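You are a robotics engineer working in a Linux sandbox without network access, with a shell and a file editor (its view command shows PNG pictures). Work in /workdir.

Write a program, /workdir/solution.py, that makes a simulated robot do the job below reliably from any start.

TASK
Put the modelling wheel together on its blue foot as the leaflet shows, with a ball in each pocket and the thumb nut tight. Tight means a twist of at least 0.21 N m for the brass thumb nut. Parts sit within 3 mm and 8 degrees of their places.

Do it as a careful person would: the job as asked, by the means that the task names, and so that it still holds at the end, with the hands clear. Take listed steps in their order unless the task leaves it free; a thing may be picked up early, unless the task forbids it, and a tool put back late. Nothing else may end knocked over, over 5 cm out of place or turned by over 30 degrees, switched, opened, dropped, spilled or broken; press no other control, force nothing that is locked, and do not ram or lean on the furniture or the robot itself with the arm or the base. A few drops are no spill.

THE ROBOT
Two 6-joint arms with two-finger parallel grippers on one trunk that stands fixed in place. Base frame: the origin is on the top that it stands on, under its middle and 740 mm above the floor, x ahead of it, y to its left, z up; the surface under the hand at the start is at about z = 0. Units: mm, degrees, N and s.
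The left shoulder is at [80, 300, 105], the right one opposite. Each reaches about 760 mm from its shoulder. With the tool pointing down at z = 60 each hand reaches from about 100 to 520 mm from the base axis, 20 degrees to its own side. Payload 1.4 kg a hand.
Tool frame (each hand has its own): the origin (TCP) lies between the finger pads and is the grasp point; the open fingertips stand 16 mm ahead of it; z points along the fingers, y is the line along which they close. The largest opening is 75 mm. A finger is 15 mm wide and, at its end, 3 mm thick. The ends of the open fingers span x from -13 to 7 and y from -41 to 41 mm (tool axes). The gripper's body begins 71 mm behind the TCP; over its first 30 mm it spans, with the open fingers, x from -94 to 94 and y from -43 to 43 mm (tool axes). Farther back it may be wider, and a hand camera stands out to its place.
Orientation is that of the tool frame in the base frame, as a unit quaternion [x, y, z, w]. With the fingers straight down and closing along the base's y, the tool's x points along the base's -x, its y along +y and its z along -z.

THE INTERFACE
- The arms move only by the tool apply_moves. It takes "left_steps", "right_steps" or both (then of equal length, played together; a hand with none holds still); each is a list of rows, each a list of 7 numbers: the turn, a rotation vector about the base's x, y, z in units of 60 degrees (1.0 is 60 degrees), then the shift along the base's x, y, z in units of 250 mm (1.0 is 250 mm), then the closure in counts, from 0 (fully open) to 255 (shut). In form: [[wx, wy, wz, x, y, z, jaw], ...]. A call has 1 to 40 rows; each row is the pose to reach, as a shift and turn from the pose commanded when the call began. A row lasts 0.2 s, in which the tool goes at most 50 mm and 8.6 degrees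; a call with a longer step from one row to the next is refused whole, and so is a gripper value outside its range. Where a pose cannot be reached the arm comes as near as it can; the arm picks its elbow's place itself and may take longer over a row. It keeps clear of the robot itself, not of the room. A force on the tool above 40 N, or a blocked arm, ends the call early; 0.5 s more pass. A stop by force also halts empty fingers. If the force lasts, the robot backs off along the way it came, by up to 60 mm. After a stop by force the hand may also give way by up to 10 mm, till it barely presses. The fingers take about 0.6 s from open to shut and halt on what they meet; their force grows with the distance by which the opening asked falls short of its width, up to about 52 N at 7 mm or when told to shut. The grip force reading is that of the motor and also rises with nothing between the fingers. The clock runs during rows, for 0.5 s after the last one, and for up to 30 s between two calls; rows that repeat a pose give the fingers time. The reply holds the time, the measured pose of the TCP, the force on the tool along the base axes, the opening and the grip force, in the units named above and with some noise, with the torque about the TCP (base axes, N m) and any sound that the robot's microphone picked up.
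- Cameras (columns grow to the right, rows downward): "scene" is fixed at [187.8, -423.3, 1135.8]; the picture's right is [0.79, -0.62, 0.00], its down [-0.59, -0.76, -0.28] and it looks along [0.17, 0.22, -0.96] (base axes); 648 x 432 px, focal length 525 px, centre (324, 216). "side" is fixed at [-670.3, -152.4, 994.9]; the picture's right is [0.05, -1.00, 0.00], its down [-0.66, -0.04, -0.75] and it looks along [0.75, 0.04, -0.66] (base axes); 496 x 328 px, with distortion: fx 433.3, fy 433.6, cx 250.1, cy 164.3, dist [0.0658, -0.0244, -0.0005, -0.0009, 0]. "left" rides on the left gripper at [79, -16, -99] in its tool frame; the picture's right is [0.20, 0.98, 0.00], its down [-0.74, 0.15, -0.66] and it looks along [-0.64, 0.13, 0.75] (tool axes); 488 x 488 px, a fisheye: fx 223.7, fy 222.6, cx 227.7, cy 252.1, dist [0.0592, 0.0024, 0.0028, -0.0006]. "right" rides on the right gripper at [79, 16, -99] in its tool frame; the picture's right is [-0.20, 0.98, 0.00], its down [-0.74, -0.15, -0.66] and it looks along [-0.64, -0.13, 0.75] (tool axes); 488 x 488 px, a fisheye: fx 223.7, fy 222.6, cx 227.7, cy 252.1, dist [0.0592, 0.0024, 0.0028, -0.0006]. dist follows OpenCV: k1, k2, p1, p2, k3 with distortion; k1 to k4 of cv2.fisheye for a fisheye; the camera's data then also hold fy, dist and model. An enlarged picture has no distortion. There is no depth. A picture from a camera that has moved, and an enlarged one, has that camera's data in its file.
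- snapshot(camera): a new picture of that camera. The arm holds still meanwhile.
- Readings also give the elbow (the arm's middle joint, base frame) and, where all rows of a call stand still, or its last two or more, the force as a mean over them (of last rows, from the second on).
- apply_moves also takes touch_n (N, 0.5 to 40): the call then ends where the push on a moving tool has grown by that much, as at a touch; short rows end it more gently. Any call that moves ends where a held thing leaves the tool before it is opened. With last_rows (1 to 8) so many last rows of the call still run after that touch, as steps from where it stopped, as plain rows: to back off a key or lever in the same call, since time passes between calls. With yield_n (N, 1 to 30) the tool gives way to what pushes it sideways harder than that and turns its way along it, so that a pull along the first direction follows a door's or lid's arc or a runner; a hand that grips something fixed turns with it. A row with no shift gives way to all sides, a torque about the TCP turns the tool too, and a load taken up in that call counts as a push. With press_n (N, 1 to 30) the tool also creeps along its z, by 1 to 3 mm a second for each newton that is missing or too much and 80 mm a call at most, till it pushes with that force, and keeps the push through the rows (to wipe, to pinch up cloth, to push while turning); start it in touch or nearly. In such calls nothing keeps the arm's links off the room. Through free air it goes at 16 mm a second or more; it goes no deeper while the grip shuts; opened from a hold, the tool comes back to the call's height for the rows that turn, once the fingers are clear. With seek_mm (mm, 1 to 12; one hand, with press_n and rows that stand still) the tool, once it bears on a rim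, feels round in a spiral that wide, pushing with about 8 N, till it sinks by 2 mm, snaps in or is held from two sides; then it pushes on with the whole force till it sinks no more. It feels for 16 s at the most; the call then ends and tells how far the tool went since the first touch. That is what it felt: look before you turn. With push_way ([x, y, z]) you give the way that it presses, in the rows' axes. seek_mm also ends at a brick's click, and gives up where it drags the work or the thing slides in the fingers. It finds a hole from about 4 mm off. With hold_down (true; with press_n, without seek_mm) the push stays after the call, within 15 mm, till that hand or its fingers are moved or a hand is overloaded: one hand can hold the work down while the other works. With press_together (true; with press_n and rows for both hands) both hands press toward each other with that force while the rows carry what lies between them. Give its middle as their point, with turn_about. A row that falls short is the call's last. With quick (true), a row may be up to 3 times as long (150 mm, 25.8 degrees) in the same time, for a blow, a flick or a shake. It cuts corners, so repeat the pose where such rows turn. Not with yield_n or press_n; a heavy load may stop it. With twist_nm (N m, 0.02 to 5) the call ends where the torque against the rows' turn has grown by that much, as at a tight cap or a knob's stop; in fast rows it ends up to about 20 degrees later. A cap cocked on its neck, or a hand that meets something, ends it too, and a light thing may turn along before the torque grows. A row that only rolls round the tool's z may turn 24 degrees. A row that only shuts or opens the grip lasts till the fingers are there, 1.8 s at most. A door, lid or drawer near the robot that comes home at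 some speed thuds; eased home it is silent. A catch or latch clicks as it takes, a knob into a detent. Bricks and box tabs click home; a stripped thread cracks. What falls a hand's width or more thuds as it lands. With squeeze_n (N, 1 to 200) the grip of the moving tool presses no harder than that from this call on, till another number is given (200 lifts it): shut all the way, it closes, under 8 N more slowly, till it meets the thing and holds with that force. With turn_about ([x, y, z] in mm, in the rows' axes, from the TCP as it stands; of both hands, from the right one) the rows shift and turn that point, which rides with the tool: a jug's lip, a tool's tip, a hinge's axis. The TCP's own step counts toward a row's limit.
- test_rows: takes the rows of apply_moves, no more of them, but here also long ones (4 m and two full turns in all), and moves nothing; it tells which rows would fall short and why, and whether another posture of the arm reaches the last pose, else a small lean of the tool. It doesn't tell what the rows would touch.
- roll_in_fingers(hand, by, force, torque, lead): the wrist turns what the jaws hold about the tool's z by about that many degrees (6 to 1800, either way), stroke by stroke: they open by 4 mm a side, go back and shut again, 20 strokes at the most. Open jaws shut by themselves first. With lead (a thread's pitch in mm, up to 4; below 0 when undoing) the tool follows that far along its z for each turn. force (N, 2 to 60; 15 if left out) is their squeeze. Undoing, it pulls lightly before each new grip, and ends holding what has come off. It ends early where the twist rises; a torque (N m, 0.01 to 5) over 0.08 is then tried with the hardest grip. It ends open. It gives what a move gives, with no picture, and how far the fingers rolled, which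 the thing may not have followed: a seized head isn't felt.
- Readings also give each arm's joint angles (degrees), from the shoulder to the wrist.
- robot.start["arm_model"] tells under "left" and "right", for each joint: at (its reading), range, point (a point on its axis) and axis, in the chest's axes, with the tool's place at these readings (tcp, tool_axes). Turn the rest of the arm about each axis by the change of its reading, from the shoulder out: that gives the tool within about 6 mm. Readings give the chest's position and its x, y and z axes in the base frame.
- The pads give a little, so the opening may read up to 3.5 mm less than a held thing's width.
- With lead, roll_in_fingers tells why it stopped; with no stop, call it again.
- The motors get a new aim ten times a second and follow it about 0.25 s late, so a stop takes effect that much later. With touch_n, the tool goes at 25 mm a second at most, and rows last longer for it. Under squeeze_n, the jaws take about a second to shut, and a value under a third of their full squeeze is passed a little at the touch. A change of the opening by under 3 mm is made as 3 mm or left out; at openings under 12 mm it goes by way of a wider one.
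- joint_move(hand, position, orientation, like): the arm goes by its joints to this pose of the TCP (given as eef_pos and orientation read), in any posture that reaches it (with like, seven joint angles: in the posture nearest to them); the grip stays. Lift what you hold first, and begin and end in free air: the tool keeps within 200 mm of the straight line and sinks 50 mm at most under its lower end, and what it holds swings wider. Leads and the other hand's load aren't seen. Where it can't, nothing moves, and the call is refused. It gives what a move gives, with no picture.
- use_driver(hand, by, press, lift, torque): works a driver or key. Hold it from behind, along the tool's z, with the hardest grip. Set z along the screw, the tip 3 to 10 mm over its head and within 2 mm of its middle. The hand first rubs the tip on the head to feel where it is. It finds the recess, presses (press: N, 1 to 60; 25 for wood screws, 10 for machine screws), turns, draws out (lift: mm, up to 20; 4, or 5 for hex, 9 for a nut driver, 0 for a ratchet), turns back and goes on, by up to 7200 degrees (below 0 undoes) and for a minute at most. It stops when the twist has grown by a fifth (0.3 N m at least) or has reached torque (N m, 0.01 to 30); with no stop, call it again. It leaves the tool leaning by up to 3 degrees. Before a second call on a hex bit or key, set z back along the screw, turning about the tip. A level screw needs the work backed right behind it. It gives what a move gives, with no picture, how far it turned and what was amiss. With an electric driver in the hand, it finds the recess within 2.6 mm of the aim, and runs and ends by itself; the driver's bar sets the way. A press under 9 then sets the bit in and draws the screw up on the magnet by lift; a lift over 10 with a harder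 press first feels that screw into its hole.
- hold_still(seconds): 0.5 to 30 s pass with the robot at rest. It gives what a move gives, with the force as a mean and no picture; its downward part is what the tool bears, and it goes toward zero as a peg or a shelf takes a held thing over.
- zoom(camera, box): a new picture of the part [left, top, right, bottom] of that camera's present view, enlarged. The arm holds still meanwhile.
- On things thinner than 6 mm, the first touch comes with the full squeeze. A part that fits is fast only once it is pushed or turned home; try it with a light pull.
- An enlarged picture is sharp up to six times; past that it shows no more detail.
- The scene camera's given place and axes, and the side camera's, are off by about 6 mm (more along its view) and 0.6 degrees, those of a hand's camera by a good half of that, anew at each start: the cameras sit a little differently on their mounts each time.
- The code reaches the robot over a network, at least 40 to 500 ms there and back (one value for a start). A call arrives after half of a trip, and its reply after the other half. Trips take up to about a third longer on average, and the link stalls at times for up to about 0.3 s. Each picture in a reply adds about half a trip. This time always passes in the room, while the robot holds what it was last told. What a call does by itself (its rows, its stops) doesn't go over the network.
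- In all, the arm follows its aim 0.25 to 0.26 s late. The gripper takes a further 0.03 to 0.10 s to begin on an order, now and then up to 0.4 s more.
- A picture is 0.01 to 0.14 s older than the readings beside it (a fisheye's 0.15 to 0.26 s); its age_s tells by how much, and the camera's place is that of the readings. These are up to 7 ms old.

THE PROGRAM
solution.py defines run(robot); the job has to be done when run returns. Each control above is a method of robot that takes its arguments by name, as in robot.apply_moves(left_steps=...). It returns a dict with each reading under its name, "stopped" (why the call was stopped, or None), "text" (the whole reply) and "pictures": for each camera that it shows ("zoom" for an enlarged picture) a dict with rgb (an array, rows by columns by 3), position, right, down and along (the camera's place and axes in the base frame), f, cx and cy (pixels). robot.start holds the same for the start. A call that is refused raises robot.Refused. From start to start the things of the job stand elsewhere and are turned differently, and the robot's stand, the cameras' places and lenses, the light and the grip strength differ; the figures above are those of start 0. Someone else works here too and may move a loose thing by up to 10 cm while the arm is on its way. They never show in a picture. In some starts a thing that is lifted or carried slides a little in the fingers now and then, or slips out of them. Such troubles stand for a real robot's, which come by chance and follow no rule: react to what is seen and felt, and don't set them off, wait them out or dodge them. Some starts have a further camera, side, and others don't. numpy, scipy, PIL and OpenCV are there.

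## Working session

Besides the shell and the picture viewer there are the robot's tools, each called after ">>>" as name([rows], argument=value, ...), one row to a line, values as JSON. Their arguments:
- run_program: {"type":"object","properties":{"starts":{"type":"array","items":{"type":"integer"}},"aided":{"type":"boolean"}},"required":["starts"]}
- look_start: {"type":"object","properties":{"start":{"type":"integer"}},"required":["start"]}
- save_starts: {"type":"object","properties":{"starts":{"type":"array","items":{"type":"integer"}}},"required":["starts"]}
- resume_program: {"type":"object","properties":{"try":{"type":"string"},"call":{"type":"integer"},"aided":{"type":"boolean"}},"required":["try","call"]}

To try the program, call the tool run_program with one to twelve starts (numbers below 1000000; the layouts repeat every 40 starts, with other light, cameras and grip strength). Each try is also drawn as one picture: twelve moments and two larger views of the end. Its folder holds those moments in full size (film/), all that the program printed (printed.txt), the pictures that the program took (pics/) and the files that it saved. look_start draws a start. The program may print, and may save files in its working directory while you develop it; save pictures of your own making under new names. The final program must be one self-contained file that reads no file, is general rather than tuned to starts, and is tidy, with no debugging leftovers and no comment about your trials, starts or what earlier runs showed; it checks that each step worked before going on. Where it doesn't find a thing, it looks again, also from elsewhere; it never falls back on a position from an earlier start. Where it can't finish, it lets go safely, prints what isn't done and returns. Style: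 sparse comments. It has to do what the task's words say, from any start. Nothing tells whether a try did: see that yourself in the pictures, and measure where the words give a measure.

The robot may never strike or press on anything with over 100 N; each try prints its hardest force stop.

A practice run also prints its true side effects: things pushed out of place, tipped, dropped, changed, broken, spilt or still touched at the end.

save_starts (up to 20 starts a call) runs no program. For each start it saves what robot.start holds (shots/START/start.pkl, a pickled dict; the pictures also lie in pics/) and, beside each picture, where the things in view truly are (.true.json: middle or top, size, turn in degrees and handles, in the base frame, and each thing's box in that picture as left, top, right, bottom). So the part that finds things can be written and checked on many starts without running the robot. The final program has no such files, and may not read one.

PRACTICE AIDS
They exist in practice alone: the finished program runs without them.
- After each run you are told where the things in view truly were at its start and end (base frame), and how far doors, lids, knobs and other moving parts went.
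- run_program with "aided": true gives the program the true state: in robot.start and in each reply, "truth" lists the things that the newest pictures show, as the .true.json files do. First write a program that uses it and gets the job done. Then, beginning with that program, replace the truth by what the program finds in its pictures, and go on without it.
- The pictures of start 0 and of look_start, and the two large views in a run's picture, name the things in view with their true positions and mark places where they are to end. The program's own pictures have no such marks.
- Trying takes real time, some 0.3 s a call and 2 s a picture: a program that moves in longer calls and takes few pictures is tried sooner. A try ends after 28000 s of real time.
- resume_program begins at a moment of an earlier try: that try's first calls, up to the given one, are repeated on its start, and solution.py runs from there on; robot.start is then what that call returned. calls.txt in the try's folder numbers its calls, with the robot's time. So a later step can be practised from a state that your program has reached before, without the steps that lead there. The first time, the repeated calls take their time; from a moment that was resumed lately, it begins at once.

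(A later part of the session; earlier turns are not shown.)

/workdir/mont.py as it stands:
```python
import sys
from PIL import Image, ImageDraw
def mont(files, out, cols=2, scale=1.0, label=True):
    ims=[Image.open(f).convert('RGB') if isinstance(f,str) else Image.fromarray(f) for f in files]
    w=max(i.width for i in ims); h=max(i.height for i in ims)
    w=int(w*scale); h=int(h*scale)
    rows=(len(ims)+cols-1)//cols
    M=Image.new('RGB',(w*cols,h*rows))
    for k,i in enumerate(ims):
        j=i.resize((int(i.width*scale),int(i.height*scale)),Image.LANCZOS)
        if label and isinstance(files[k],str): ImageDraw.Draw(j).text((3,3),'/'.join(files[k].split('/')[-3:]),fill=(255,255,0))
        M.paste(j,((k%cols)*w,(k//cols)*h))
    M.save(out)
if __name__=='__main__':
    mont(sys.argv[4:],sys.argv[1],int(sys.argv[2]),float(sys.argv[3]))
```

```bash
cd /workdir && cat src/b_vision.py exp/debug.py exp/full.py exp/ck.py dev.py
```

```text
# ---------------------------------------------------------------- pictures

class View:
    """An undistorted picture with its camera pose and a mask of what the hand covers."""

    def __init__(self, rgb, f, centre, C, covers=()):
        self.rgb, self.f, self.centre, self.C, self.covers = rgb, f, np.array(centre, float), C, covers
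        self.img = cv2.GaussianBlur(rgb.astype(np.float32), (0, 0), 0.8)
        self.cache = {}
        free = np.ones(rgb.shape[:2], np.uint8)
        for pts in covers:
            corners = np.clip(self.project(pts), -2e4, 2e4).astype(np.int32)
            cv2.fillConvexPoly(free, cv2.convexHull(corners), 0)
        free[[0, -1]] = free[:, [0, -1]] = 0
        self.free = cv2.erode(free, np.ones((7, 7), np.uint8)).astype(np.float32)

    @property
    def eye(self):
        return self.C[:3, 3]

    def project(self, Y):
        return self.f * Y[..., :2] / np.maximum(Y[..., 2:], 1) + self.centre - 0.5

    def px(self, X):
        return self.project((X - self.eye) @ self.C[:3, :3])

    def on_plane(self, uv, z):
        xy = (np.asarray(uv, float) + 0.5 - self.centre) / self.f
        d = np.concatenate([xy, np.ones_like(xy[..., :1])], -1) @ self.C[:3, :3].T
        return self.eye + d * (z - self.eye[2]) / np.minimum(d[..., 2:], -1e-3)

    def density(self, p):
        """Pixels per mm at a point."""
        return self.f / max((p - self.eye) @ self.C[:3, 2], 20)

    def shrunk(self, factor):
        n = int(round(3 * np.log2(min(factor, 1))))
        if n == 0:
            return self
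        if n not in self.cache:
            k = max(2 ** (n / 3), 0.1)
            rgb = cv2.resize(self.rgb.astype(np.float32), None, fx=k, fy=k, interpolation=cv2.INTER_AREA)
            self.cache[n] = View(rgb, self.f * k, self.centre * k, self.C, self.covers)
        self.cache[n].C = self.C
        return self.cache[n]

    def shows(self, X):
        return sample(self.free, self.px(X)) > 0.5

    def colours(self, X):
        return sample(self.img, self.px(X))[self.shows(X)]

    def field(self):
        """Edge directions as doubled angles, saturated and spread over a few pixels."""
        if "field" not in self.cache:
            g = np.log(self.img + 15)
            gx, gy = cv2.Sobel(g, -1, 1, 0) / 8, cv2.Sobel(g, -1, 0, 1) / 8
            a, b = (gx * gx - gy * gy).sum(2), (2 * gx * gy).sum(2)
            F = np.dstack([a, b]) * (self.free / (np.hypot(a, b) + 0.05 ** 2))[..., None]
            self.cache["field"] = cv2.GaussianBlur(F, (0, 0), 1.3) * self.free[..., None]
        return self.cache["field"]

    def noise(self):
        if "noise" not in self.cache:
            self.cache["noise"] = float(np.percentile(np.linalg.norm(np.diff(self.img[::4], axis=1), axis=2), 35))
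        return self.cache["noise"]


def sample(img, uv):
    flat = np.clip(uv.reshape(-1, 2), -1e4, 1e4).astype(np.float32)
    n = len(flat)
    grid = np.vstack([flat, np.zeros((1000 - n % 1000, 2), np.float32)]).reshape(-1, 1000, 2)
    out = cv2.remap(img, grid, None, cv2.INTER_LINEAR, borderMode=cv2.BORDER_REPLICATE)
    return out.reshape((-1,) + img.shape[2:])[:n].reshape(uv.shape[:-1] + img.shape[2:])


# ---------------------------------------------------------------- shapes of the things

def ring(r, z=0.0, n=16, x=0.0, y=0.0):
    a = np.arange(n) * 2 * np.pi / n
    return np.column_stack([x + r * np.cos(a), y + r * np.sin(a), np.full(n, float(z))])


class Shape:
    """Edges of a thing: rims (r, z, count, x, y), flanks (r, z0, z1, count) and lines (a, b, count).
    Its bulk is upright cylinders, the solids (r, z0, z1, x, y), and the convex hull of the corners."""

    def __init__(self, radius, height, grain, rims=(), flanks=(), lines=(), solids=(), corners=(), sphere=False):
        self.radius, self.height, self.grain, self.sphere = radius, height, grain, sphere
        self.rims, self.flanks, self.solids, self.corners = list(rims), list(flanks), list(solids), list(corners)
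        self.flip = pose(UP * height, turn("x", 180))
        self.planes = np.unique(ConvexHull(corners).equations.round(3), axis=0) if corners else None
        self.points = [ring(*r) for r in rims] + [np.linspace(a, b, n + 2)[1:-1] for a, b, n in lines]
        self.tangents = [np.cross(UP, ring(1, 0, r[2])) for r in rims]
        self.tangents += [np.tile(unit(np.subtract(b, a)), (n, 1)) for a, b, n in lines]

    def room(self, P, r=0.0, steep=1.0):
        """Room left round balls of radius r at the points P; room over a flat top counts steep times."""
        gaps = [np.maximum(np.linalg.norm(P[..., :2] - (c or 0), axis=-1) - radius - r,
                           steep * (np.maximum(P[..., 2] - z1, z0 - P[..., 2]) - r))
                for radius, z0, z1, *c in self.solids]
        if self.corners:
            gaps.append(np.max([(P @ e[:3] + e[3] - r) * (steep if e[2] > 0.9 else 1) for e in self.planes], 0))
        return np.min(gaps, 0)

    def hides(self, P, eye):
        d = eye - P
        dz = np.where(np.abs(d[:, 2]) < 1e-6, 1e-6, d[:, 2])
        hidden = np.zeros(len(P), bool)
        for r, z0, z1, *c in self.solids:
            xy = P[:, :2] - (c or 0)
            ta, tb = (z0 + 0.1 - P[:, 2]) / dz, (z1 - 0.1 - P[:, 2]) / dz
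            lo, hi = np.maximum(np.minimum(ta, tb), 0), np.minimum(np.maximum(ta, tb), 1)
            t = np.clip(-(xy * d[:, :2]).sum(1) / ((d[:, :2] ** 2).sum(1) + 1e-9), lo, hi)
            hidden |= (hi > lo) & (np.linalg.norm(xy + t[:, None] * d[:, :2], axis=1) < r - 0.1)
        return hidden

    def edges(self, eye):
        if self.sphere:
            r, ray = self.radius, eye - UP * self.radius
            d, R = norm(ray), swing(UP, ray)
            P = ring(r * np.sqrt(max(1 - (r / d) ** 2, 0)), r * r / d, 48)
            return P @ R.T + UP * r, np.cross(UP, P / r) @ R.T
        P, D = list(self.points), list(self.tangents)
        for r, z0, z1, n in self.flanks:
            for side in (1, -1) if norm(eye[:2]) > 2 * r else ():
                a = np.arctan2(eye[1], eye[0]) + side * np.arccos(r / norm(eye[:2]))
                P.append([r * np.cos(a), r * np.sin(a), 0] + np.outer(np.linspace(z0, z1, n), UP))
                D.append(np.tile(UP, (n, 1)))
        P, D = np.vstack(P), np.vstack(D)
        keep = ~self.hides(P, eye)
        return P[keep], D[keep]

    def hulls(self, T, pad=0.0):
        parts = [np.vstack([ring(r + pad, z0, 32, *c), ring(r + pad, z1, 32, *c)]) for r, z0, z1, *c in self.solids]
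        if self.corners:
            parts.append(self.corners + pad * np.sign(self.corners) * [1, 1, 0])
        return [apply(T, part) for part in parts]


def outline(corners, n):
    return [(a, b, n) for a, b in zip(corners, corners[1:] + corners[:1])]


POCKETS = ring(44, 0, 6)
BOARD = [(112.5 * x, 117.5 * y, 14) for x, y in ((-1, -1), (1, -1), (1, 1), (-1, 1))]
PAGE = [(-210, -96.5, 0), (210, -96.5, 0), (210, 44, 265), (-210, 44, 265)]
SPINDLE_TOP = 88.0
SEAT = {"cage": 22.0, "ball": 22.0, "plate": 42.0, "collar": 66.3, "nut": 75.2, "top": 50.0}
SHAPES = {
    "foot": Shape(78, 88, 2.0, [(61, 21.7, 80), (46, 22.1, 60), (42, 22.1, 60), (77.6, 8, 60), (2.9, 88, 8)],
                  [(5.9, 26, 62, 10), (3.5, 70, 85, 4)],
                  solids=[(77.6, 0, 8), (65, 0, 18), (61, 0, 21.7), (5.9, 0, 67), (2.9, 0, 88)]),
    "cage": Shape(60, 19, 2.0, [(60, 7, 100), (6.4, 19, 16), (15.6, 18.7, 20)]
                  + [(9.93, 7, 20, x, y) for x, y, _ in POCKETS], [(16, 9, 17, 3)],
                  solids=[(60, 3, 7), (15.6, 0, 18.7)]),
    "plate": Shape(68, 24, 2.5, [(67.7, 7.5, 120), (6.2, 24, 20), (19.6, 23, 24)], [(20, 10, 21, 4)],
                   solids=[(67.7, 0, 7.5), (19.6, 0, 23)]),
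    "top": Shape(90, 95, 3.0, [(89.7, 11.5, 130), (26.8, 12, 40), (11, 95, 14)],
                 [(26.8, 14, 42, 8), (13.3, 58, 88, 10)],
                 solids=[(89.7, 0, 11.5), (26.8, 0, 47), (13, 0, 92), (11, 0, 95)]),
    "nut": Shape(15.5, 12, 1.3, [(15.3, 12, 56), (4.22, 12, 16), (4.22, 0, 16), (15.3, 0, 56)], [(15.3, 1.5, 10.5, 6)],
                 solids=[(15.3, 0, 12)]),
    "collar": Shape(14, 9, 1.3, [(14, 8.5, 56), (14, 0.5, 56)], [(14, 1.5, 7.5, 5)], solids=[(14, 0.5, 8.5)]),
    "ball": Shape(10, 20, 1.0, solids=[(10, 0, 20)], sphere=True),
    "board": Shape(163, 14, 3.0, [(6.3, 14, 14, x, y) for x in (-27.5, 22.5, 72.5) for y in (-47.5, -92.5)],
                   lines=outline(BOARD, 30), corners=BOARD + [(x, y, 0) for x, y, _ in BOARD],
                   solids=[(3.5, 14, 26, -82.5, 2.5), (3.5, 14, 26, -82.5, -67.5), (5.5, 14, 26, 37.5, 47.5)]),
    "leaflet": Shape(232, 265, 5.0, lines=outline(PAGE, 50), corners=PAGE + [(-210, 96.5, 0), (210, 96.5, 0)]),
}


def stack(kinds, pockets, filled):
    """The shape of the foot with these parts on it: a ball in each filled pocket, a thin pin for each empty one."""
    rims, flanks = [], []
    solids = [((9.5, 22, 42) if full else (1, 22, 35)) + (x, y)
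              for (x, y, _), full in zip(pockets, filled) if "cage" in kinds]
    for kind in ["foot", *kinds]:
        part, z = SHAPES[kind], SEAT.get(kind, 0)
        rims += [(r, h + z, n) for r, h, n, *off_axis in part.rims if not off_axis]
        flanks += [(r, a + z, b + z, n) for r, a, b, n in part.flanks]
        solids += [(r, a + z, b + z) for r, a, b in part.solids]
    return Shape(78, max(s[2] for s in solids), 2.0, rims, flanks, solids=solids)


# ---------------------------------------------------------------- fitting shapes to edges

class Fit:
    """A fitted pose, the share of its edges in view, and the shares of those that were found and that were sharp."""

    def __init__(self, T, seen=0.0, quality=0.0, sharpness=0.0, info=None):
        self.T, self.seen, self.quality, self.sharpness, self.info = T, seen, quality, sharpness, info

    @property
    def p(self):
        return self.T[:3, 3]

    @property
    def merit(self):
        return self.quality * self.seen ** 0.3


def model_edges(view, shape, T):
    P, D = shape.edges(apply(inv(T), view.eye))
    X = apply(T, P)
    uv = view.px(X)
    t = unit(view.px(X + 0.1 * D @ T[:3, :3].T) - uv)
    return X, uv, np.column_stack([t[:, 1], -t[:, 0]])


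def find_edges(view, uv, n, reach, rising=False):
    """Offset along each normal to the best nearby edge, and that edge's strength."""
    s = np.arange(-np.ceil(reach) - 1, np.ceil(reach) + 1.01, 0.5)
    t = np.column_stack([-n[:, 1], n[:, 0]])[:, None]
    a, b, c = (sample(view.img, uv[:, None] + s[None, :, None] * n[:, None] + k * t) for k in (-1.5, 0, 1.5))
    step = ((a + b + c)[:, 2:] - (a + b + c)[:, :-2]) / 3
    g = np.maximum(step.sum(2) / 1.7, 0) if rising else np.linalg.norm(step, axis=2)
    mid, s = g[:, 1:-1], s[2:-2]
    peak = (mid >= g[:, :-2]) & (mid > g[:, 2:]) & (mid > max(1.0, 1.3 * view.noise()))
    peak &= np.linalg.norm(a - c, axis=2)[:, 2:-2] / 3 < 0.45 * mid
    score = peak * np.sqrt(mid) * np.exp(-0.5 * (s / (0.6 * reach)) ** 2)
    i, k, found = score.argmax(1), np.arange(len(uv)), score.max(1) > 0
    lo, top, hi = g[k, i], g[k, i + 1], g[k, i + 2]
    return (s[i] + 0.25 * (lo - hi) / np.minimum(lo - 2 * top + hi, -1e-6)) * found, top * found


def refine(view, shape, T, sigma, prior=None, reach=None, rising=False):
    """Pull a pose onto the picture's edges; sigma (mm, degrees) ties it to the prior pose."""
    prior = T if prior is None else prior
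    tie = np.diag(1 / np.square(np.r_[sigma[:3], np.radians(sigma[3:])]))
    view = view.shrunk(4.5 / view.density(T[:3, 3]))
    first = max((reach or 2 * shape.grain) * view.density(T[:3, 3]), 3)
    for width in np.r_[first, np.geomspace(first, 2, 5), 2]:
        X, uv, n = model_edges(view, shape, T)
        shown = view.shows(X)
        if shown.sum() < 12:
            return Fit(T)
        X, uv, n = X[shown], uv[shown], n[shown]
        e, strength = find_edges(view, uv, n, width, rising)
        Y = apply(inv(view.C), X)
        g = np.column_stack([n, -(n * Y[:, :2]).sum(1) / Y[:, 2]]) * (view.f / Y[:, 2:]) @ view.C[:3, :3].T
        J = np.hstack([g, np.cross(X - T[:3, 3], g)])
        back = np.r_[prior[:3, 3] - T[:3, 3], rotvec(prior[:3, :3] @ T[:3, :3].T)]
        d = np.zeros(6)
        for c in np.array([0.6, 0.5, 0.35, 0.3]) * width:
            w = strength / (strength + 4) / (1 + ((e - J @ d) / c) ** 2) ** 2 / (4 + c * c)
            info = J.T @ (J * w[:, None])
            d = np.linalg.solve(info + tie, J.T @ (w * e) + tie @ back)
        T = pose(T[:3, 3] + d[:3], rot(d[3:]) @ T[:3, :3])
    strength = strength * (np.abs(e - J @ d) < 1.1)
    return Fit(T, shown.mean(), np.mean(strength > 0), np.minimum(strength / (6 + 2 * view.noise()), 1).mean(), info)


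def spread(span, step):
    a = np.arange(-int(span / step), int(span / step) + 1) * step
    x, y = np.meshgrid(a, a)
    keep = np.hypot(x, y) <= span + 1e-6
    return np.column_stack([x[keep], y[keep], np.zeros(keep.sum())])


def search(view, shape, guesses, shifts, sigma, keep=4, thorough=False):
    """Slide each guessed pose over the shifts, refine the best matches and return them, best first.
    A thorough search starts afresh round a poor fit, which may have caught on a neighbouring edge."""
    if len(shifts) == 0:
        return []
    middle = shifts.mean(0)
    coarse = view.shrunk(1.6 / shape.grain / view.density(guesses[0][:3, 3] + middle))
    matches = []
    for T in guesses:
        X, _, n = model_edges(coarse, shape, shifted(T, middle))
        pick = np.unique(np.linspace(0, len(X) - 1, 90).astype(int))
        X, n = X[pick] - middle, n[pick]
        doubled = np.column_stack([n[:, 0] ** 2 - n[:, 1] ** 2, 2 * n[:, 0] * n[:, 1]])
        Y = apply(inv(view.C), X).astype(np.float32) + (shifts @ view.C[:3, :3]).astype(np.float32)[:, None]
        score = np.einsum("ijk,jk->i", sample(coarse.field(), coarse.project(Y)), doubled) / len(X)
        for _ in range(keep):
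            i = score.argmax()
            if score[i] > 0.03:
                matches.append((score[i], shifted(T, shifts[i])))
            score[np.linalg.norm(shifts - shifts[i], axis=1) < 1.9 * shape.grain] = 0
    matches.sort(key=lambda m: -m[0])
    fits = [refine(view, shape, T, sigma) for _, T in matches[:keep]]
    if thorough and fits and max(fit.quality for fit in fits) < 0.8:
        T = matches[np.argmax([fit.merit for fit in fits])][1]
        fits += [refine(view, shape, shifted(T, d), sigma, reach=1.5) for d in spread(7, 2.2)]
    return sorted(fits, key=lambda fit: -fit.merit)


FINGER = [np.array([[-5.5, 0, 16], [6.8, 0, 16], [6, 3, 15], [-5.5, 3, 15],
                    [7, 0, -12], [6, 8, -12], [-31, 0, -12], [-31, 6, -12]]),
          np.array([[7, 0, -12], [6, 8, -12], [-31, 0, -12], [-31, 6, -12],
                    [8, 0, -66], [8, 29, -66], [-86, 0, -58], [-86, 29, -62]])]
PALM = np.array([[x, y, z] for x in (-90, 10) for y in (-50, 50) for z in (-64, -90)])


def hand_hulls(opening):
    return [(part + [0, opening / 2, 0]) * [1, side, 1] for part in FINGER for side in (1, -1)] + [PALM]


def finger_shape(opening, eye_y):
    """The fingertips' outline as the hand's camera sees it, with the dark side always on the same hand."""
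    v = np.array([[-22.47, 0.15, -3.66], [-5.4, -0.03, 14.89], [7.14, -0.06, 14.67], [5.38, 2.07, 15.8],
                  [5.97, 2.57, 14.44], [5.56, 3.15, 13.89], [5.54, 7.75, -12.02], [5.83, 12.93, -25.02]])
    lines = []
    for side in (1, -1):
        p = (v + [0, opening / 2, 0]) * [1, side, 1]
        for a, b, n in [(0, 1, 14), (1, 2, 10), (3, 4, 3), (5, 6, 20), (6, 7, 10)]:
            if b > 2 or opening / 2 - side * eye_y > 8:
                lines.append((p[a], p[b], n) if side > 0 else (p[b], p[a], n))
    return Shape(40, 16, 1.0, lines=lines)


# ---- dev instrumentation
import pickle, time, traceback
np.set_printoptions(precision=1, suppress=True, linewidth=220)
_log = open('log.txt', 'w'); _n = [0, 0, 0]; _t0 = time.time(); CAP = [1400]
def LOG(*a):
    print(f'[{_n[0]}]', *[round(float(x), 2) if isinstance(x, (float, np.floating)) else x for x in a], file=_log, flush=True)
def _wrap(cls, name):
    def deco(f):
        old = getattr(cls, name); setattr(cls, name, lambda *a, **k: f(old, *a, **k))
    return deco
def SHOW(view, shape, T, tag):
    im = (255 * (view.rgb / 255.) ** .7 * (.75 + .25 * view.free[..., None])).astype(np.uint8)
    for u in model_edges(view, shape, T)[1]: cv2.circle(im, tuple(int(round(a)) for a in np.clip(u, -999, 9999)), 1, (255, 0, 255), -1)
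    cv2.putText(im, f'{_n[0]} {tag}', (4, 40), 0, .7, (0, 255, 0), 2); _n[1] += 1
    cv2.imwrite(f'v{_n[0]:04d}_{_n[1]:03d}_{tag.split()[0]}.jpg', im[..., ::-1])
@_wrap(Link, 'call')
def _(old, self, name, **k):
    if time.time() - _t0 > CAP[0]: raise RuntimeError('dev time cap')
    _n[0] += 1; r = old(self, name, **k)
    _n[2] += name == 'zoom'
    if name != 'zoom':
        h = k.get('hand') or ('left' if 'left_steps' in k else 'right'); rows = np.array(k.get(h + '_steps', [[0] * 7]))
        extra = [l for l in r['text'].split('\n') if not l.startswith(('clock', 'left_', 'right_', 'chest', 'right joints', 'left joints'))]
        LOG('   .', h[0], len(rows), rows[-1, 3:6] * 250, int(rows[-1, 6]), {a: b for a, b in k.items() if 'steps' not in a} or '', 'p', np.array(r[h + '_eef_pos']), 'F', np.array(r[h + '_force']), 'tz', r[h + '_wrist_torque'][2], 'w', r[h + '_opening'], 'g', r[h + '_gripper_force'], 't', r['clock'], extra or '')
    return r
@_wrap(Rig, 'note')
def _(old, self, cam, view, thing, fit, floors):
    SHOW(view, thing.shape, fit.T, f'{thing.kind} {cam.name} {fit.quality:.2f}'); before = thing.p
    T = old(self, cam, view, thing, fit, floors)
    LOG('note', cam.name, thing.kind, 'q', fit.quality, 'seen', fit.seen, 'shift', fit.p - before, 'tilt', tilt_of(fit.T), 'mark', thing.p, 'local', T[:3, 3] - thing.p, tilt_of(T))
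    return T
@_wrap(Rig, 'get_to_know')
def _(old, self, arm):
    new = arm not in self.known_arms; old(self, arm)
    if new: LOG('calib', arm.name, arm.x[:3], np.degrees(arm.x[3:18]), arm.x[18:21], np.degrees(arm.x[21:]), 'mount', arm.mount[:3, 3] - camera_mount(arm.name)[:3, 3])
@_wrap(Planner, 'plan')
def _(old, self, thing, *a):
    t = time.process_time(); c = old(self, thing, *a)
    LOG('PLAN', thing.kind, thing.p, *((c.arm.name, c.cost, c.style, c.opening, np.degrees(c.arm.joints(c.T))) if c else ['none']), 'cpu', time.process_time() - t)
    return c
def LOG_GRIP(view, arm, T, fits):
    if not fits: return LOG('grip', 'NO FIT')
    fit = fits[0]; g = inv(arm.tool) @ T; n = inv(arm.tool) @ fit.T
    SHOW(view, arm.held.shape, fit.T, f'held {arm.held.kind} {fit.quality:.2f}')
    LOG('grip', arm.held.kind, 'q', fit.quality, 'seen', fit.seen, 'd', n[:3, 3] - g[:3, 3], np.degrees(rotvec(n[:3, :3] @ g[:3, :3].T)))
def LOG_SPINDLE(view, part, fits):
    REC(view, 'spindle', kind=part.kind, T=part.T)
    if not fits: return LOG('spindle', part.kind, 'NO FIT')
    fit = fits[0]; SHOW(view, part.shape, fit.T, f'spindle {part.kind} {fit.quality:.2f}')
    LOG('spindle', view.cam, part.kind, 'q', fit.quality, 'b', belief(view, part, fit), 'seen', fit.seen, 'off', fit.p - part.p, 'tilt', tilt_of(fit.T))
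@_wrap(Job, 'add')
def _(old, self, kind):
    SAVE(self, kind, kind=kind); old(self, kind)
@_wrap(Trouble, '__init__')
def _(old, self, *a):
    LOG('TROUBLE', *a); _troubles.append(f'{_n[0]}:{str(a[0]).split("): ")[-1][:34]}'); old(self, *a)
_troubles = []
import io, zlib, base64
class _P(pickle.Pickler):
    def persistent_id(self, o):
        if isinstance(o, type) and globals().get(o.__name__) is o and o.__module__ == Job.__module__: return 'c' + o.__name__
        if o is self.robot: return 'r'
        if isinstance(o, np.ndarray) and o.dtype == np.uint8 and o.ndim == 3: return 'z' + repr(o.shape)
        for k, v in SHAPES.items():
            if v is o: return 's' + k
class _U(pickle.Unpickler):
    def persistent_load(self, s):
        return globals()[s[1:]] if s[0] == 'c' else self.robot if s == 'r' else SHAPES[s[1:]] if s[0] == 's' else np.zeros(eval(s[1:]), np.uint8)
def SAVE(job, tag='', **extra):
    b = io.BytesIO(); p = _P(b); p.robot = job.link.robot; job.extra = extra; p.dump(job)
    open(f'ck_{_n[0]}.pkl', 'wb').write(zlib.compress(b.getvalue())); LOG('CHECKPOINT', tag)
def LOAD(robot, data):
    u = _U(io.BytesIO(zlib.decompress(base64.b64decode(data)))); u.robot = robot; job = u.load()
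    job.link.last.update({k: v for k, v in robot.start.items() if k != 'pictures'}); _n[0] = CK_CALL
    return job
_views = open('views.pkl', 'wb')
@_wrap(Camera, 'view')
def _(old, self, *a, **k):
    v = old(self, *a, **k); v.index = _n[2] - 1; v.call = _n[0]; v.cam = self.name
    return v
def REC(view, what, **k):
    pickle.dump(dict(k, what=what, index=view.index, call=view.call, cam=view.cam, f=view.f, centre=view.centre, C=view.C, covers=[np.float32(c) for c in view.covers]), _views); _views.flush()
_examine = examine
def examine(view, thing, floors, span, *a, **k):
    r = _examine(view, thing, floors, span, *a, **k)
    if sys._getframe(1).f_code.co_name != 'detect':
        REC(view, 'examine', kind=thing.kind, T=thing.T, floors=floors, span=span, sure=r[0])
        if r[0] < (0.7 if k.get('may_lean', True) else 0.55):
            LOG('WEAK', thing.kind, r[0], r[1] and r[1].quality, r[1] and r[1].seen); SHOW(view, thing.shape, r[1].T if r[1] else thing.T, f'weak {thing.kind} {r[0]:.2f}')
    return r
import sys
_true = {}
@_wrap(Link, 'call')
def _(old, self, name, **k):
    r = old(self, name, **k)
    for t in r.get('truth', ()) if name == 'zoom' else ():
        n = t['name'].split()[-1]; c = np.array(t['centre']); seen = _true.setdefault(n, [])
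        if seen and (min(norm(c - p) for p in seen) if n == 'ball' else norm(c - seen[-1])) > 2.5 and (n != 'ball' or len(seen) >= 6) and t['foot_top_z'][0] < 21:
            LOG('TRUE', n, c, 'tilt', t['tilt'])
        if n != 'ball' or not seen or min(norm(c - p) for p in seen) > 2.5: seen.append(c)
    return r
_run = run
def run(robot):
    try:
        if CK:
            job = LOAD(robot, CK)
            for kind in ORDER[ORDER.index(job.extra['kind']):]: job.add(kind)
            job.clear_hands(); print('done')
        else: _run(robot)
    except Exception:
        LOG(traceback.format_exc()); print(traceback.format_exc()[-300:])
    print('; '.join(_troubles)[:400], 'real', int(time.time() - _t0), 'cpu', int(time.process_time()))
import io,zlib
def loadck(path,n):
    class U(pickle.Unpickler):
        def persistent_load(self,s):
            return globals()[s[1:]] if s[0]=='c' else Stub(n%20) if s=='r' else SHAPES[s[1:]] if s[0]=='s' else np.zeros(eval(s[1:]),np.uint8)
    return U(io.BytesIO(zlib.decompress(open(path,'rb').read()))).load()
import sys,glob,pickle,time
sys.path.insert(0,'/workdir')
for _f in sorted(glob.glob('/workdir/src/*.py')): exec(compile(open(_f).read(),_f,'exec'))
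from mont import mont
from plot import plot
from scipy.optimize import least_squares
np.set_printoptions(precision=2,suppress=True,linewidth=200)
def mkview(e):
    p=e['pic']; cov=[apply(inv(camera_mount(e['cam'])),h) for h in hand_hulls(e['read'][e['cam']+'_opening'])] if e['cam'] in HANDS else ()
    return View(p['rgb'],p['f'],(p['cx'],p['cy']),camera_pose(p),cov)
def draw(v,S,T,im=None,g=.7,col=(255,0,255)):
    if im is None: im=(255*(v.rgb/255.)**g*(.75+.25*v.free[...,None])).astype(np.uint8)
    for u in model_edges(v,S,T)[1]: cv2.circle(im,tuple(int(round(a)) for a in np.clip(u,-999,9999)),1,col,-1)
    return im
def truepose(t):
    n=t['name'].split()[-1]; c=np.array(t['centre'],float)
    if n=='ball': return pose(c-[0,0,10])
    return pose(c-[0,0,t['size'][2]/2],turn('z',t['yaw']))
def views(run):
    pics=sorted(glob.glob(f'/workdir/runs/{run}/pics/*_zoom.png'),key=lambda f:int(f.split('/')[-1].split('_')[0])); out=[]
    with open(f'/workdir/runs/{run}/views.pkl','rb') as f:
        while True:
            try: e=pickle.load(f)
            except EOFError: return out
            if e['index']<len(pics): e['file']=pics[e['index']]; e['run']=run; out.append(e)
def getview(e): return View(cv2.imread(e['file'])[...,::-1].copy(),e['f'],e['centre'],e['C'],e['covers'])
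def quaternion(T):
    w = rotvec(T)
    return [float(v) for v in np.append(unit(w) * np.sin(norm(w) / 2), np.cos(norm(w) / 2))]
```

```bash
cd /workdir && f(){ awk -F'[][]' -v a=$2 -v b=$3 '$2>=a && $2<=b' runs/$1/log.txt | cut -c1-230; }; echo "--- 6 top"; f 023_start6 488 512; echo "--- 6 cage"; f 023_start6 30 40; ls runs/023_start6 | grep -E "v050|v003"
```

```text
--- 6 top
[488]    . r 2 [ 4.2  2.4 -1.1] 255  p [ 290.7 -185.7  129.6] F [ 0.1 -0.8 -2.4] tz 0.01 w 26.2 g 59.0 t 800.6 
[489]    . r 2 [3.7 1.6 0.5] 255  p [ 291.1 -185.8  129.4] F [-1.7 -1.3 -4.2] tz 0.03 w 26.2 g 58.9 t 801.6 
[490]    . r 2 [3.3 1.7 0.7] 255  p [ 291.1 -185.8  129.4] F [-2.3 -1.5 -1.8] tz 0.0 w 26.2 g 59.2 t 802.5 
[491]    . r 4 [ 3.3  1.7 -8.8] 255 {'touch_n': 7} p [ 290.4 -187.2  125.7] F [-0.4 -0.6 -0.3] tz 0.0 w 26.2 g 59.5 t 803.8 ["stopped in row 3 (right hand): the force on the tool changed by as much as was asked; the commanded pose
[491] lower 49.5 [-5.8 -2.2  4.7]
[492]    . r 2 [ 0. -0.  6.] 255  p [ 290.2 -187.3  130.3] F [-0.4 -0.2 -3.8] tz 0.03 w 26.2 g 59.2 t 804.7 
[493]    . r 2 [ 4.1  1.4 -0.5] 255  p [ 291.  -187.4  129.5] F [ 0.1  0.7 -1.6] tz 0.01 w 26.2 g 58.6 t 805.7 
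[494]    . r 2 [3.3 1.5 0.3] 255  p [ 291.5 -187.   129.1] F [-0.5  0.6 -1.7] tz -0.03 w 26.2 g 59.0 t 806.7 
[495]    . r 2 [2.8 1.1 0.7] 255  p [ 291.2 -186.8  129. ] F [ 0.8 -0.5 -1.4] tz 0.01 w 26.2 g 59.2 t 807.7 
[496]    . r 4 [ 3.1  0.9 -8.4] 255 {'touch_n': 7} p [ 290.  -187.9  124.7] F [-1.6 -0.6 -0.6] tz 0.02 w 26.2 g 59.5 t 809.0 ["stopped in row 4 (right hand): the force on the tool changed by as much as was asked; the commanded pos
[496] lower 49.5 [-6.2 -3.   3.9]
[497]    . r 2 [0. 0. 0.] 134  p [ 290.5 -187.7  124.4] F [-0.8 -0.2  0.3] tz -0.02 w 36.4 g 0.0 t 810.2 
[498]    . r 6 [ 0.2 -0.2 47.9] 134  p [ 290.8 -187.3  172.8] F [-0.4 -0.3 -0.4] tz -0.01 w 36.4 g 0.0 t 812.0 
[499]    . r 5 [26.4 12.9  8.6] 134  p [ 317.8 -173.9  180.9] F [-0.2  0.2 -0.2] tz 0.0 w 36.4 g 0.1 t 813.7 
[500]    . r 2 [0. 0. 0.] 0  p [ 317.9 -174.4  180.8] F [ 0.8 -0.1  0.7] tz 0.01 w 74.9 g 0.1 t 814.9 
[501] spindle right top q 0.9 b 0.9 seen 0.89 off [-8.5 -4.2 -0.2] tilt 0.26
[501] TROUBLE the top does not sit in its place
[502]    . r 26 [-357.9 -298.8  -22.8] 0  p [ -40.4 -473.   157.8] F [ 0.6 -0.4 -0.9] tz -0.01 w 74.9 g 0.0 t 821.3 
[503] spindle scene top q 0.94 b 0.94 seen 1.0 off [-8.9 -2.6  0.8] tilt 0.13
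[504] note scene board q 1.0 seen 1.0 shift [ 0.1 -0.1 -0.4] tilt 0.02 mark [376.9  76.1  -0. ] local [ 0.  -0.  -0.1] 0.01
[505] WEAK foot 0.0 0.3 1.0
[506] WEAK foot 0.0 0.31 1.0
[507] spindle scene top q 0.95 b 0.95 seen 1.0 off [-9.3 -2.2  2.5] tilt 0.17
[512]    . r 26 [303.9 280.2  12.2] 0  p [ 261.2 -192.7  171.2] F [-0.2 -0.4 -0.3] tz 0.01 w 74.9 g 0.2 t 832.1 
--- 6 cage
[30] note right foot q 0.96 seen 0.94 shift [ 2.5  2.2 -0.4] tilt 0.46 mark [ 301.6 -178.7   -0. ] local [ 0.7  0.8 -0.2] 0.09
[31]    . r 22 [198.4 -44.5  13.8] 99  p [ 367.2 -157.9  153.6] F [-0.4 -0.5 -0.5] tz 0.0 w 45.8 g 0.1 t 70.6 
[32] note right foot q 0.99 seen 1.0 shift [-0.8  0.5 -0.1] tilt 0.17 mark [ 301.5 -178.8   -0. ] local [-0.3  0.3  0.1] 0.02
[32] calib right [-1.  -2.6  1.8] [-0.2 -0.9 -0.  -0.   0.1 -0.2 -5.9 -1.4 -0.3  0.   0.   0.1  0.2  1.9 -0. ] [-0.1 -0.3 -0.3] [ 0.1 -0.4 -0.1] mount [-2.9 -1.7 -3.1]
[33]    . r 12 [ 65.1 187.1 -75.7] 99  p [429.8  27.9  73.9] F [ 2.2  1.1 -0.2] tz 0.02 w 45.8 g 0.1 t 74.0 
[34]    . r 2 [0. 0. 0.] 92  p [431.5  29.3  75.8] F [ 1.9  0.5 -0.4] tz 0.04 w 49.0 g 0.0 t 75.0 
[35] WEAK cage 0.24 0.24 1.0
[35] TROUBLE the cage is not where it was
[36]    . r 35 [-471.5 -502.5   82.2] 92  p [ -38.6 -471.6  158.5] F [-0.1  0.2 -0.1] tz -0.03 w 49.0 g 0.1 t 84.2 
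[37] note scene board q 0.99 seen 1.0 shift [ 0.   0.  -1.1] tilt 0.25 mark [387.1  73.8  -0. ] local [-0.   0.1 -0.1] 0.05
[38] note scene foot q 0.99 seen 1.0 shift [ 1.3 -0.3 -2.3] tilt 0.29 mark [ 299.9 -179.7   -0. ] local [ 0.2 -0.1 -0.3] 0.04
[39] note scene plate q 0.81 seen 1.0 shift [ 0.4  0.2 -0.9] tilt 0.15 mark [ 256.7 -375.5   -0. ] local [ 0.1  0.1 -0.1] 0.02
[40] note scene top q 0.93 seen 1.0 shift [-1.   0.7  1.8] tilt 0.68 mark [ 533.  -501.6    0. ] local [-0.2  0.2  0.4] 0.26
v0030_019_foot.jpg
v0032_020_foot.jpg
v0035_021_weak.jpg
v0037_022_board.jpg
v0038_023_foot.jpg
v0039_024_plate.jpg
v0501_150_spindle.jpg
v0503_151_spindle.jpg
v0504_152_board.jpg
v0505_153_weak.jpg
v0506_154_weak.jpg
v0507_155_spindle.jpg
```

```bash
cd /workdir && f(){ awk -F'[][]' -v a=$2 -v b=$3 '$2>=a && $2<=b' runs/$1/log.txt | cut -c1-260; }; echo "--- 10"; f 023_start10 98 106; echo "--- 6"; f 023_start6 146 153; f 023_start6 211 217; echo "--- 12"; f 023_start12 164 170; grep -n "TROUBLE" runs/023_start12/log.txt | cut -c1-120
```

```text
--- 10
[98]    . r 8 [95.9 95.2 -9.1] 156  p [477.4 -43.5  78.7] F [-1.8  0.  -1. ] tz 0.03 w 29.1 g 0.2 t 160.0 
[99]    . r 2 [0. 0. 0.] 133  p [477.4 -43.6  78.7] F [-1.5 -0.9 -0.5] tz -0.01 w 35.9 g 0.0 t 161.2 
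[100] note right ball q 0.62 seen 1.0 shift [-0.9  2.1 -0.1] tilt 0.0 mark [476.1 -41.9  -0.3] local [-0.6  1.3  0.2] 0.0
[101]    . r 4 [  0.    4.5 -35.3] 133  p [478.5 -38.1  42.8] F [ 0.1 -0.8  1. ] tz 0.01 w 35.9 g 0.1 t 163.2 
[102]    . r 2 [-1.1 -1.   0.6] 133  p [476.7 -39.4  39.6] F [ 0.1  1.1 -0.2] tz 0.01 w 35.9 g 0.0 t 164.2 
[103]    . r 2 [0.7 0.3 3.8] 133  p [477.3 -39.4  43. ] F [1.1 1.5 0.8] tz -0.01 w 35.9 g 0.2 t 165.2 
[104]    . r 5 [  0.1   0.5 -18.6] 133 {'touch_n': 10} p [478.1 -39.   28.5] F [-1.  -0.5 -0.2] tz -0.01 w 35.9 g 0.0 t 166.8 
[104] TROUBLE the fingers did not get down to the ball
[105]    . r 13 [-0.1 -1.  91.2] 133  p [479.2 -38.4 119. ] F [-1.7 -0.9 -1.6] tz 0.01 w 35.9 g 0.1 t 170.0 
[106]    . r 26 [-384.5 -458.6   39. ] 133  p [  94.7 -498.4  156.2] F [-0.3 -1.   0.2] tz -0.01 w 35.9 g 0.0 t 176.1 
--- 6
[146]    . r 19 [160.9 396.2  -9.4] 156  p [443.  164.   76.4] F [-2.8 -2.9 -0.4] tz 0.03 w 29.0 g 0.1 t 245.6 
[147]    . r 2 [0. 0. 0.] 133  p [443.6 164.8  77.2] F [-2.1 -2.4 -0.7] tz 0.02 w 36.0 g 0.1 t 246.8 
[148] note right ball q 0.85 seen 1.0 shift [ 3.1  1.4 -0.3] tilt 0.0 mark [448.9 186.5  14. ] local [ 2.2  1.  -0.6] 0.0
[149]    . r 4 [  3.7   2.3 -34.4] 133  p [446.2 165.6  41.4] F [0.5 0.3 0.9] tz 0.01 w 36.0 g 0.1 t 248.5 
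[150]    . r 2 [1.1 1.6 1.4] 133  p [448.4 168.6  42.3] F [-0.6 -2.9 -0.4] tz -0.03 w 36.0 g 0.0 t 249.4 
[151]    . r 2 [-1.1 -1.4  0.5] 133  p [447.  166.7  38.3] F [ 1.1  1.1 -0.3] tz 0.0 w 36.0 g 0.0 t 250.4 
[152]    . r 4 [  0.2   0.7 -14.4] 133 {'touch_n': 10} p [448.  167.2  29.2] F [-0.8  1.1  0.3] tz 0.0 w 36.0 g 0.1 t 251.8 
[152] TROUBLE the fingers did not get down to the ball
[153]    . r 10 [ 0.4 -1.  67.5] 133  p [445.3 163.7  88. ] F [ 1.   2.2 -0.1] tz 0.03 w 36.0 g 0.1 t 254.4 
[211]    . r 2 [0. 0. 0.] 133  p [294.9 286.7  59.9] F [-0.3 -1.5  0. ] tz 0.01 w 36.0 g 0.2 t 358.6 
[212] note right ball q 0.92 seen 1.0 shift [-2.3  0.3 -0.9] tilt 0.0 mark [287.7 312.2  -0.3] local [-1.8  0.3 -0.3] 0.0
[213]    . r 4 [ -2.    3.9 -30.9] 133  p [292.7 292.   33. ] F [-0.1  0.   0.2] tz 0.03 w 36.0 g 0.1 t 360.3 
[214]    . r 2 [ 0.2 -1.4 -4. ] 133  p [293.  290.4  26.6] F [0.7 0.5 0.4] tz 0.04 w 36.0 g 0.0 t 361.2 
[215]    . r 2 [-0.1  0.2  2.4] 133  p [293.5 290.5  26.7] F [-0.3 -0.5 -0.4] tz -0.02 w 36.0 g 0.1 t 362.2 
[216]    . r 5 [ -0.8   0.4 -16.7] 133 {'touch_n': 10} p [292.7 291.5  14.1] F [-0.6 -1.1  0.4] tz -0.03 w 36.0 g 0.0 t 363.8 
[216] TROUBLE the fingers did not get down to the ball
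[217]    . r 13 [ 0.9 -1.2 92.8] 133  p [294.  291.  105.5] F [-0.9 -1.1 -0.8] tz 0.01 w 36.0 g 0.1 t 367.0 
--- 12
[164]    . l 6 [7.2 6.8 0.2] 133  p [ 51.1 171.2  75.3] F [ 0.   1.4 -0.1] tz 0.0 w 36.0 g 0.0 t 308.4 
[165] note left ball q 0.96 seen 1.0 shift [ 0.7 -0.2  0.2] tilt 0.0 mark [ 44.5 166.   -0. ] local [ 0.3 -0.1  0.3] 0.0
[166]    . l 4 [ -1.8   1.  -31.8] 133  p [ 51.  171.6  74.1] F [-0.4  0.6  0. ] tz 0.02 w 36.0 g 0.0 t 309.4 ["left hand out of reach, approached as far as the arm can: row 1 (row 1: the arm would meet the robot's body; short by 8.0 mm and 0.0 degrees)"]
[167]    . l 7 [ -1.7   0.6 -30.6] 133  p [ 50.5 172.   73.8] F [ 0.7 -0.3  0.3] tz 0.01 w 36.0 g 0.0 t 310.2 ["left hand out of reach, approached as far as the arm can: row 1 (row 1: the arm would meet the robot's body; short by 4.0 mm and 0.0 degrees)"]
[168]    . l 7 [ -1.2   0.2 -30.3] 133  p [ 50.5 172.   73.8] F [0.6 0.1 0.3] tz -0.02 w 36.0 g 0.1 t 311.0 ["left hand out of reach, approached as far as the arm can: row 1 (row 1: the arm would meet the robot's body; short by 5.0 mm and 0.0 degrees)"]
[169]    . l 11 [ -1.5   0.2 -49.4] 133 {'touch_n': 10} p [ 50.5 172.   73.8] F [-0.3  0.7  0.4] tz 0.0 w 36.0 g 0.0 t 311.8 ["left hand out of reach, approached as far as the arm can: row 1 (row 1: the arm would meet the robot's body; short by 5.0 mm and 0.0 
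[169] TROUBLE the fingers did not get down to the ball
[170]    . l 7 [ 0.6  0.2 46.5] 133  p [ 51.2 172.  117.3] F [ 0.8  0.2 -0.2] tz -0.02 w 36.0 g 0.1 t 313.8 
202:[169] TROUBLE the fingers did not get down to the ball
221:[185] TROUBLE the fingers did not get down to the ball
240:[201] TROUBLE the fingers did not get down to the ball
259:[217] TROUBLE the fingers did not get down to the ball
524:[438] TROUBLE the foot is not where it was
```

```bash
cd /workdir && f(){ awk -F'[][]' -v a=$2 -v b=$3 '$2>=a && $2<=b' runs/$1/log.txt | cut -c1-200; }; echo "--- 6 top"; f 023_start6 468 488; cat runs/023_start6/printed.txt | tail -5; python mont.py /tmp/m.png 3 0.6 runs/023_start6/v047*.jpg runs/023_start6/v0501*.jpg runs/023_start6/v0505*.jpg
```

```text
--- 6 top
[468]    . r 2 [ 5.7  1.2 -1.7] 255  p [ 291.3 -187.7  129.3] F [-1.6  0.4 -1.3] tz -0.01 w 26.2 g 59.2 t 778.9 
[469]    . r 2 [5.  1.6 0.5] 255  p [ 292.2 -187.1  128.7] F [-2.9 -0.5 -3.4] tz -0.02 w 26.2 g 58.6 t 779.8 
[470]    . r 2 [4.1 1.  1.1] 255  p [ 292.1 -187.2  128.8] F [-3.3 -0.2 -2.7] tz -0.04 w 26.2 g 59.3 t 780.8 
[471]    . r 4 [ 4.1  1.1 -8.2] 255 {'touch_n': 7} p [ 290.4 -188.   125.4] F [-0.2  0.6 -0.5] tz 0.01 w 26.2 g 58.8 t 782.1 ["stopped in row 3 (right hand): the force on the tool changed by as much a
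[471] lower 49.5 [-5.7 -3.1  4.4]
[472]    . r 2 [ 0. -0.  6.] 255  p [ 290.9 -188.5  130.4] F [-1.9  0.1 -3.4] tz 0.01 w 26.2 g 58.9 t 783.0 
[473]    . r 3 [ 7.6  3.6 -0.9] 255  p [ 291.9 -187.2  129.3] F [-1.   0.4 -1.9] tz -0.04 w 26.2 g 58.5 t 784.2 
[474]    . r 3 [6.6 2.3 0.2] 255  p [ 292.4 -186.8  128.9] F [-3.1 -2.1 -2.7] tz 0.0 w 26.2 g 59.1 t 785.4 
[475]    . r 3 [6.1 1.9 0.6] 255  p [ 292.3 -186.1  128.5] F [-1.8 -0.4 -0.7] tz 0.0 w 26.2 g 59.0 t 786.6 
[476]    . r 4 [ 6.1  1.2 -7.9] 255 {'touch_n': 7} p [ 290.6 -187.8  126.6] F [-0.6 -1.4 -1. ] tz 0.0 w 26.2 g 59.1 t 787.7 ["stopped in row 3 (right hand): the force on the tool changed by as much as
[476] lower 49.5 [-5.5 -2.8  5.3]
[477]    . r 2 [ 0. -0.  6.] 255  p [ 291.5 -187.   131.8] F [-0.8 -0.4 -3.8] tz 0.01 w 26.2 g 59.5 t 788.7 
[478]    . r 3 [ 6.3  3.7 -1.4] 255  p [ 291.9 -186.7  130.4] F [-0.2  0.2 -0.4] tz -0.01 w 26.2 g 58.5 t 789.9 
[479]    . r 3 [5.9 3.4 0. ] 255  p [ 291.6 -185.8  129.1] F [-2.6 -1.1 -3. ] tz -0.02 w 26.2 g 59.0 t 791.1 
[480]    . r 3 [6.2 2.5 1.3] 255  p [ 292.2 -186.2  129.2] F [-2.3 -0.2 -1.1] tz 0.0 w 26.2 g 58.8 t 792.3 
[481]    . r 4 [ 5.5  2.9 -8.6] 255 {'touch_n': 7} p [ 290.7 -187.2  127.3] F [-1.5 -1.3 -1.1] tz -0.01 w 26.2 g 59.0 t 793.5 ["stopped in row 3 (right hand): the force on the tool changed by as much 
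[481] lower 49.5 [-5.5 -2.1  6. ]
[482]    . r 2 [ 0. -0.  6.] 255  p [ 291.5 -186.2  132.2] F [-1.1 -0.3 -3.5] tz -0.02 w 26.2 g 58.8 t 794.5 
[483]    . r 2 [ 4.5  3.2 -1.1] 255  p [ 291.8 -186.   130.4] F [ 0.  -0.4 -1.9] tz 0.02 w 26.2 g 58.7 t 795.4 
[484]    . r 2 [4.2 3.  0.7] 255  p [ 291.3 -185.1  130.5] F [-1.2 -0.7 -3. ] tz 0.0 w 26.2 g 59.4 t 796.4 
[485]    . r 2 [4.7 2.1 0.6] 255  p [ 291.6 -185.4  130.4] F [-1.4 -0.7 -2.2] tz -0.02 w 26.2 g 58.8 t 797.4 
[486]    . r 4 [ 4.3  2.5 -9.8] 255 {'touch_n': 7} p [ 289.6 -186.6  126.1] F [-1.  -0.2 -0.6] tz 0.02 w 26.2 g 59.4 t 798.6 ["stopped in row 3 (right hand): the force on the tool changed by as much a
[486] lower 49.5 [-6.7 -1.4  5. ]
[487]    . r 2 [ 0. -0.  6.] 255  p [ 290.2 -186.5  131.2] F [-0.1 -0.9 -3.1] tz 0.03 w 26.2 g 59.1 t 799.6 
[488]    . r 2 [ 4.2  2.4 -1.1] 255  p [ 290.7 -185.7  129.6] F [ 0.1 -0.8 -2.4] tz 0.01 w 26.2 g 59.0 t 800.6 
Not done: top (no top was found).
35:the cage is not where it was; 152:the fingers did not get down to th; 179:there is no way to take the ball; 216:the fingers did not get down to th; 501:the top does not sit in its place; 534:no top was found; 564:no top was found real 1205 cpu 150Traceback (most recent call last):
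  File "/workdir/mont.py", line 15, in <module>
    mont(sys.argv[4:],sys.argv[1],int(sys.argv[2]),float(sys.argv[3]))
    ~~~~^^^^^^^^^^^^^^^^^^^^^^^^^^^^^^^^^^^^^^^^^^^^^^^^^^^^^^^^^^^^^^
  File "/workdir/mont.py", line 4, in mont
    ims=[Image.open(f).convert('RGB') if isinstance(f,str) else Image.fromarray(f) for f in files]
         ~~~~~~~~~~^^^
    fp = builtins.open(filename, "rb")
FileNotFoundError: [Errno 2] No such file or directory: 'runs/023_start6/v047*.jpg'
```

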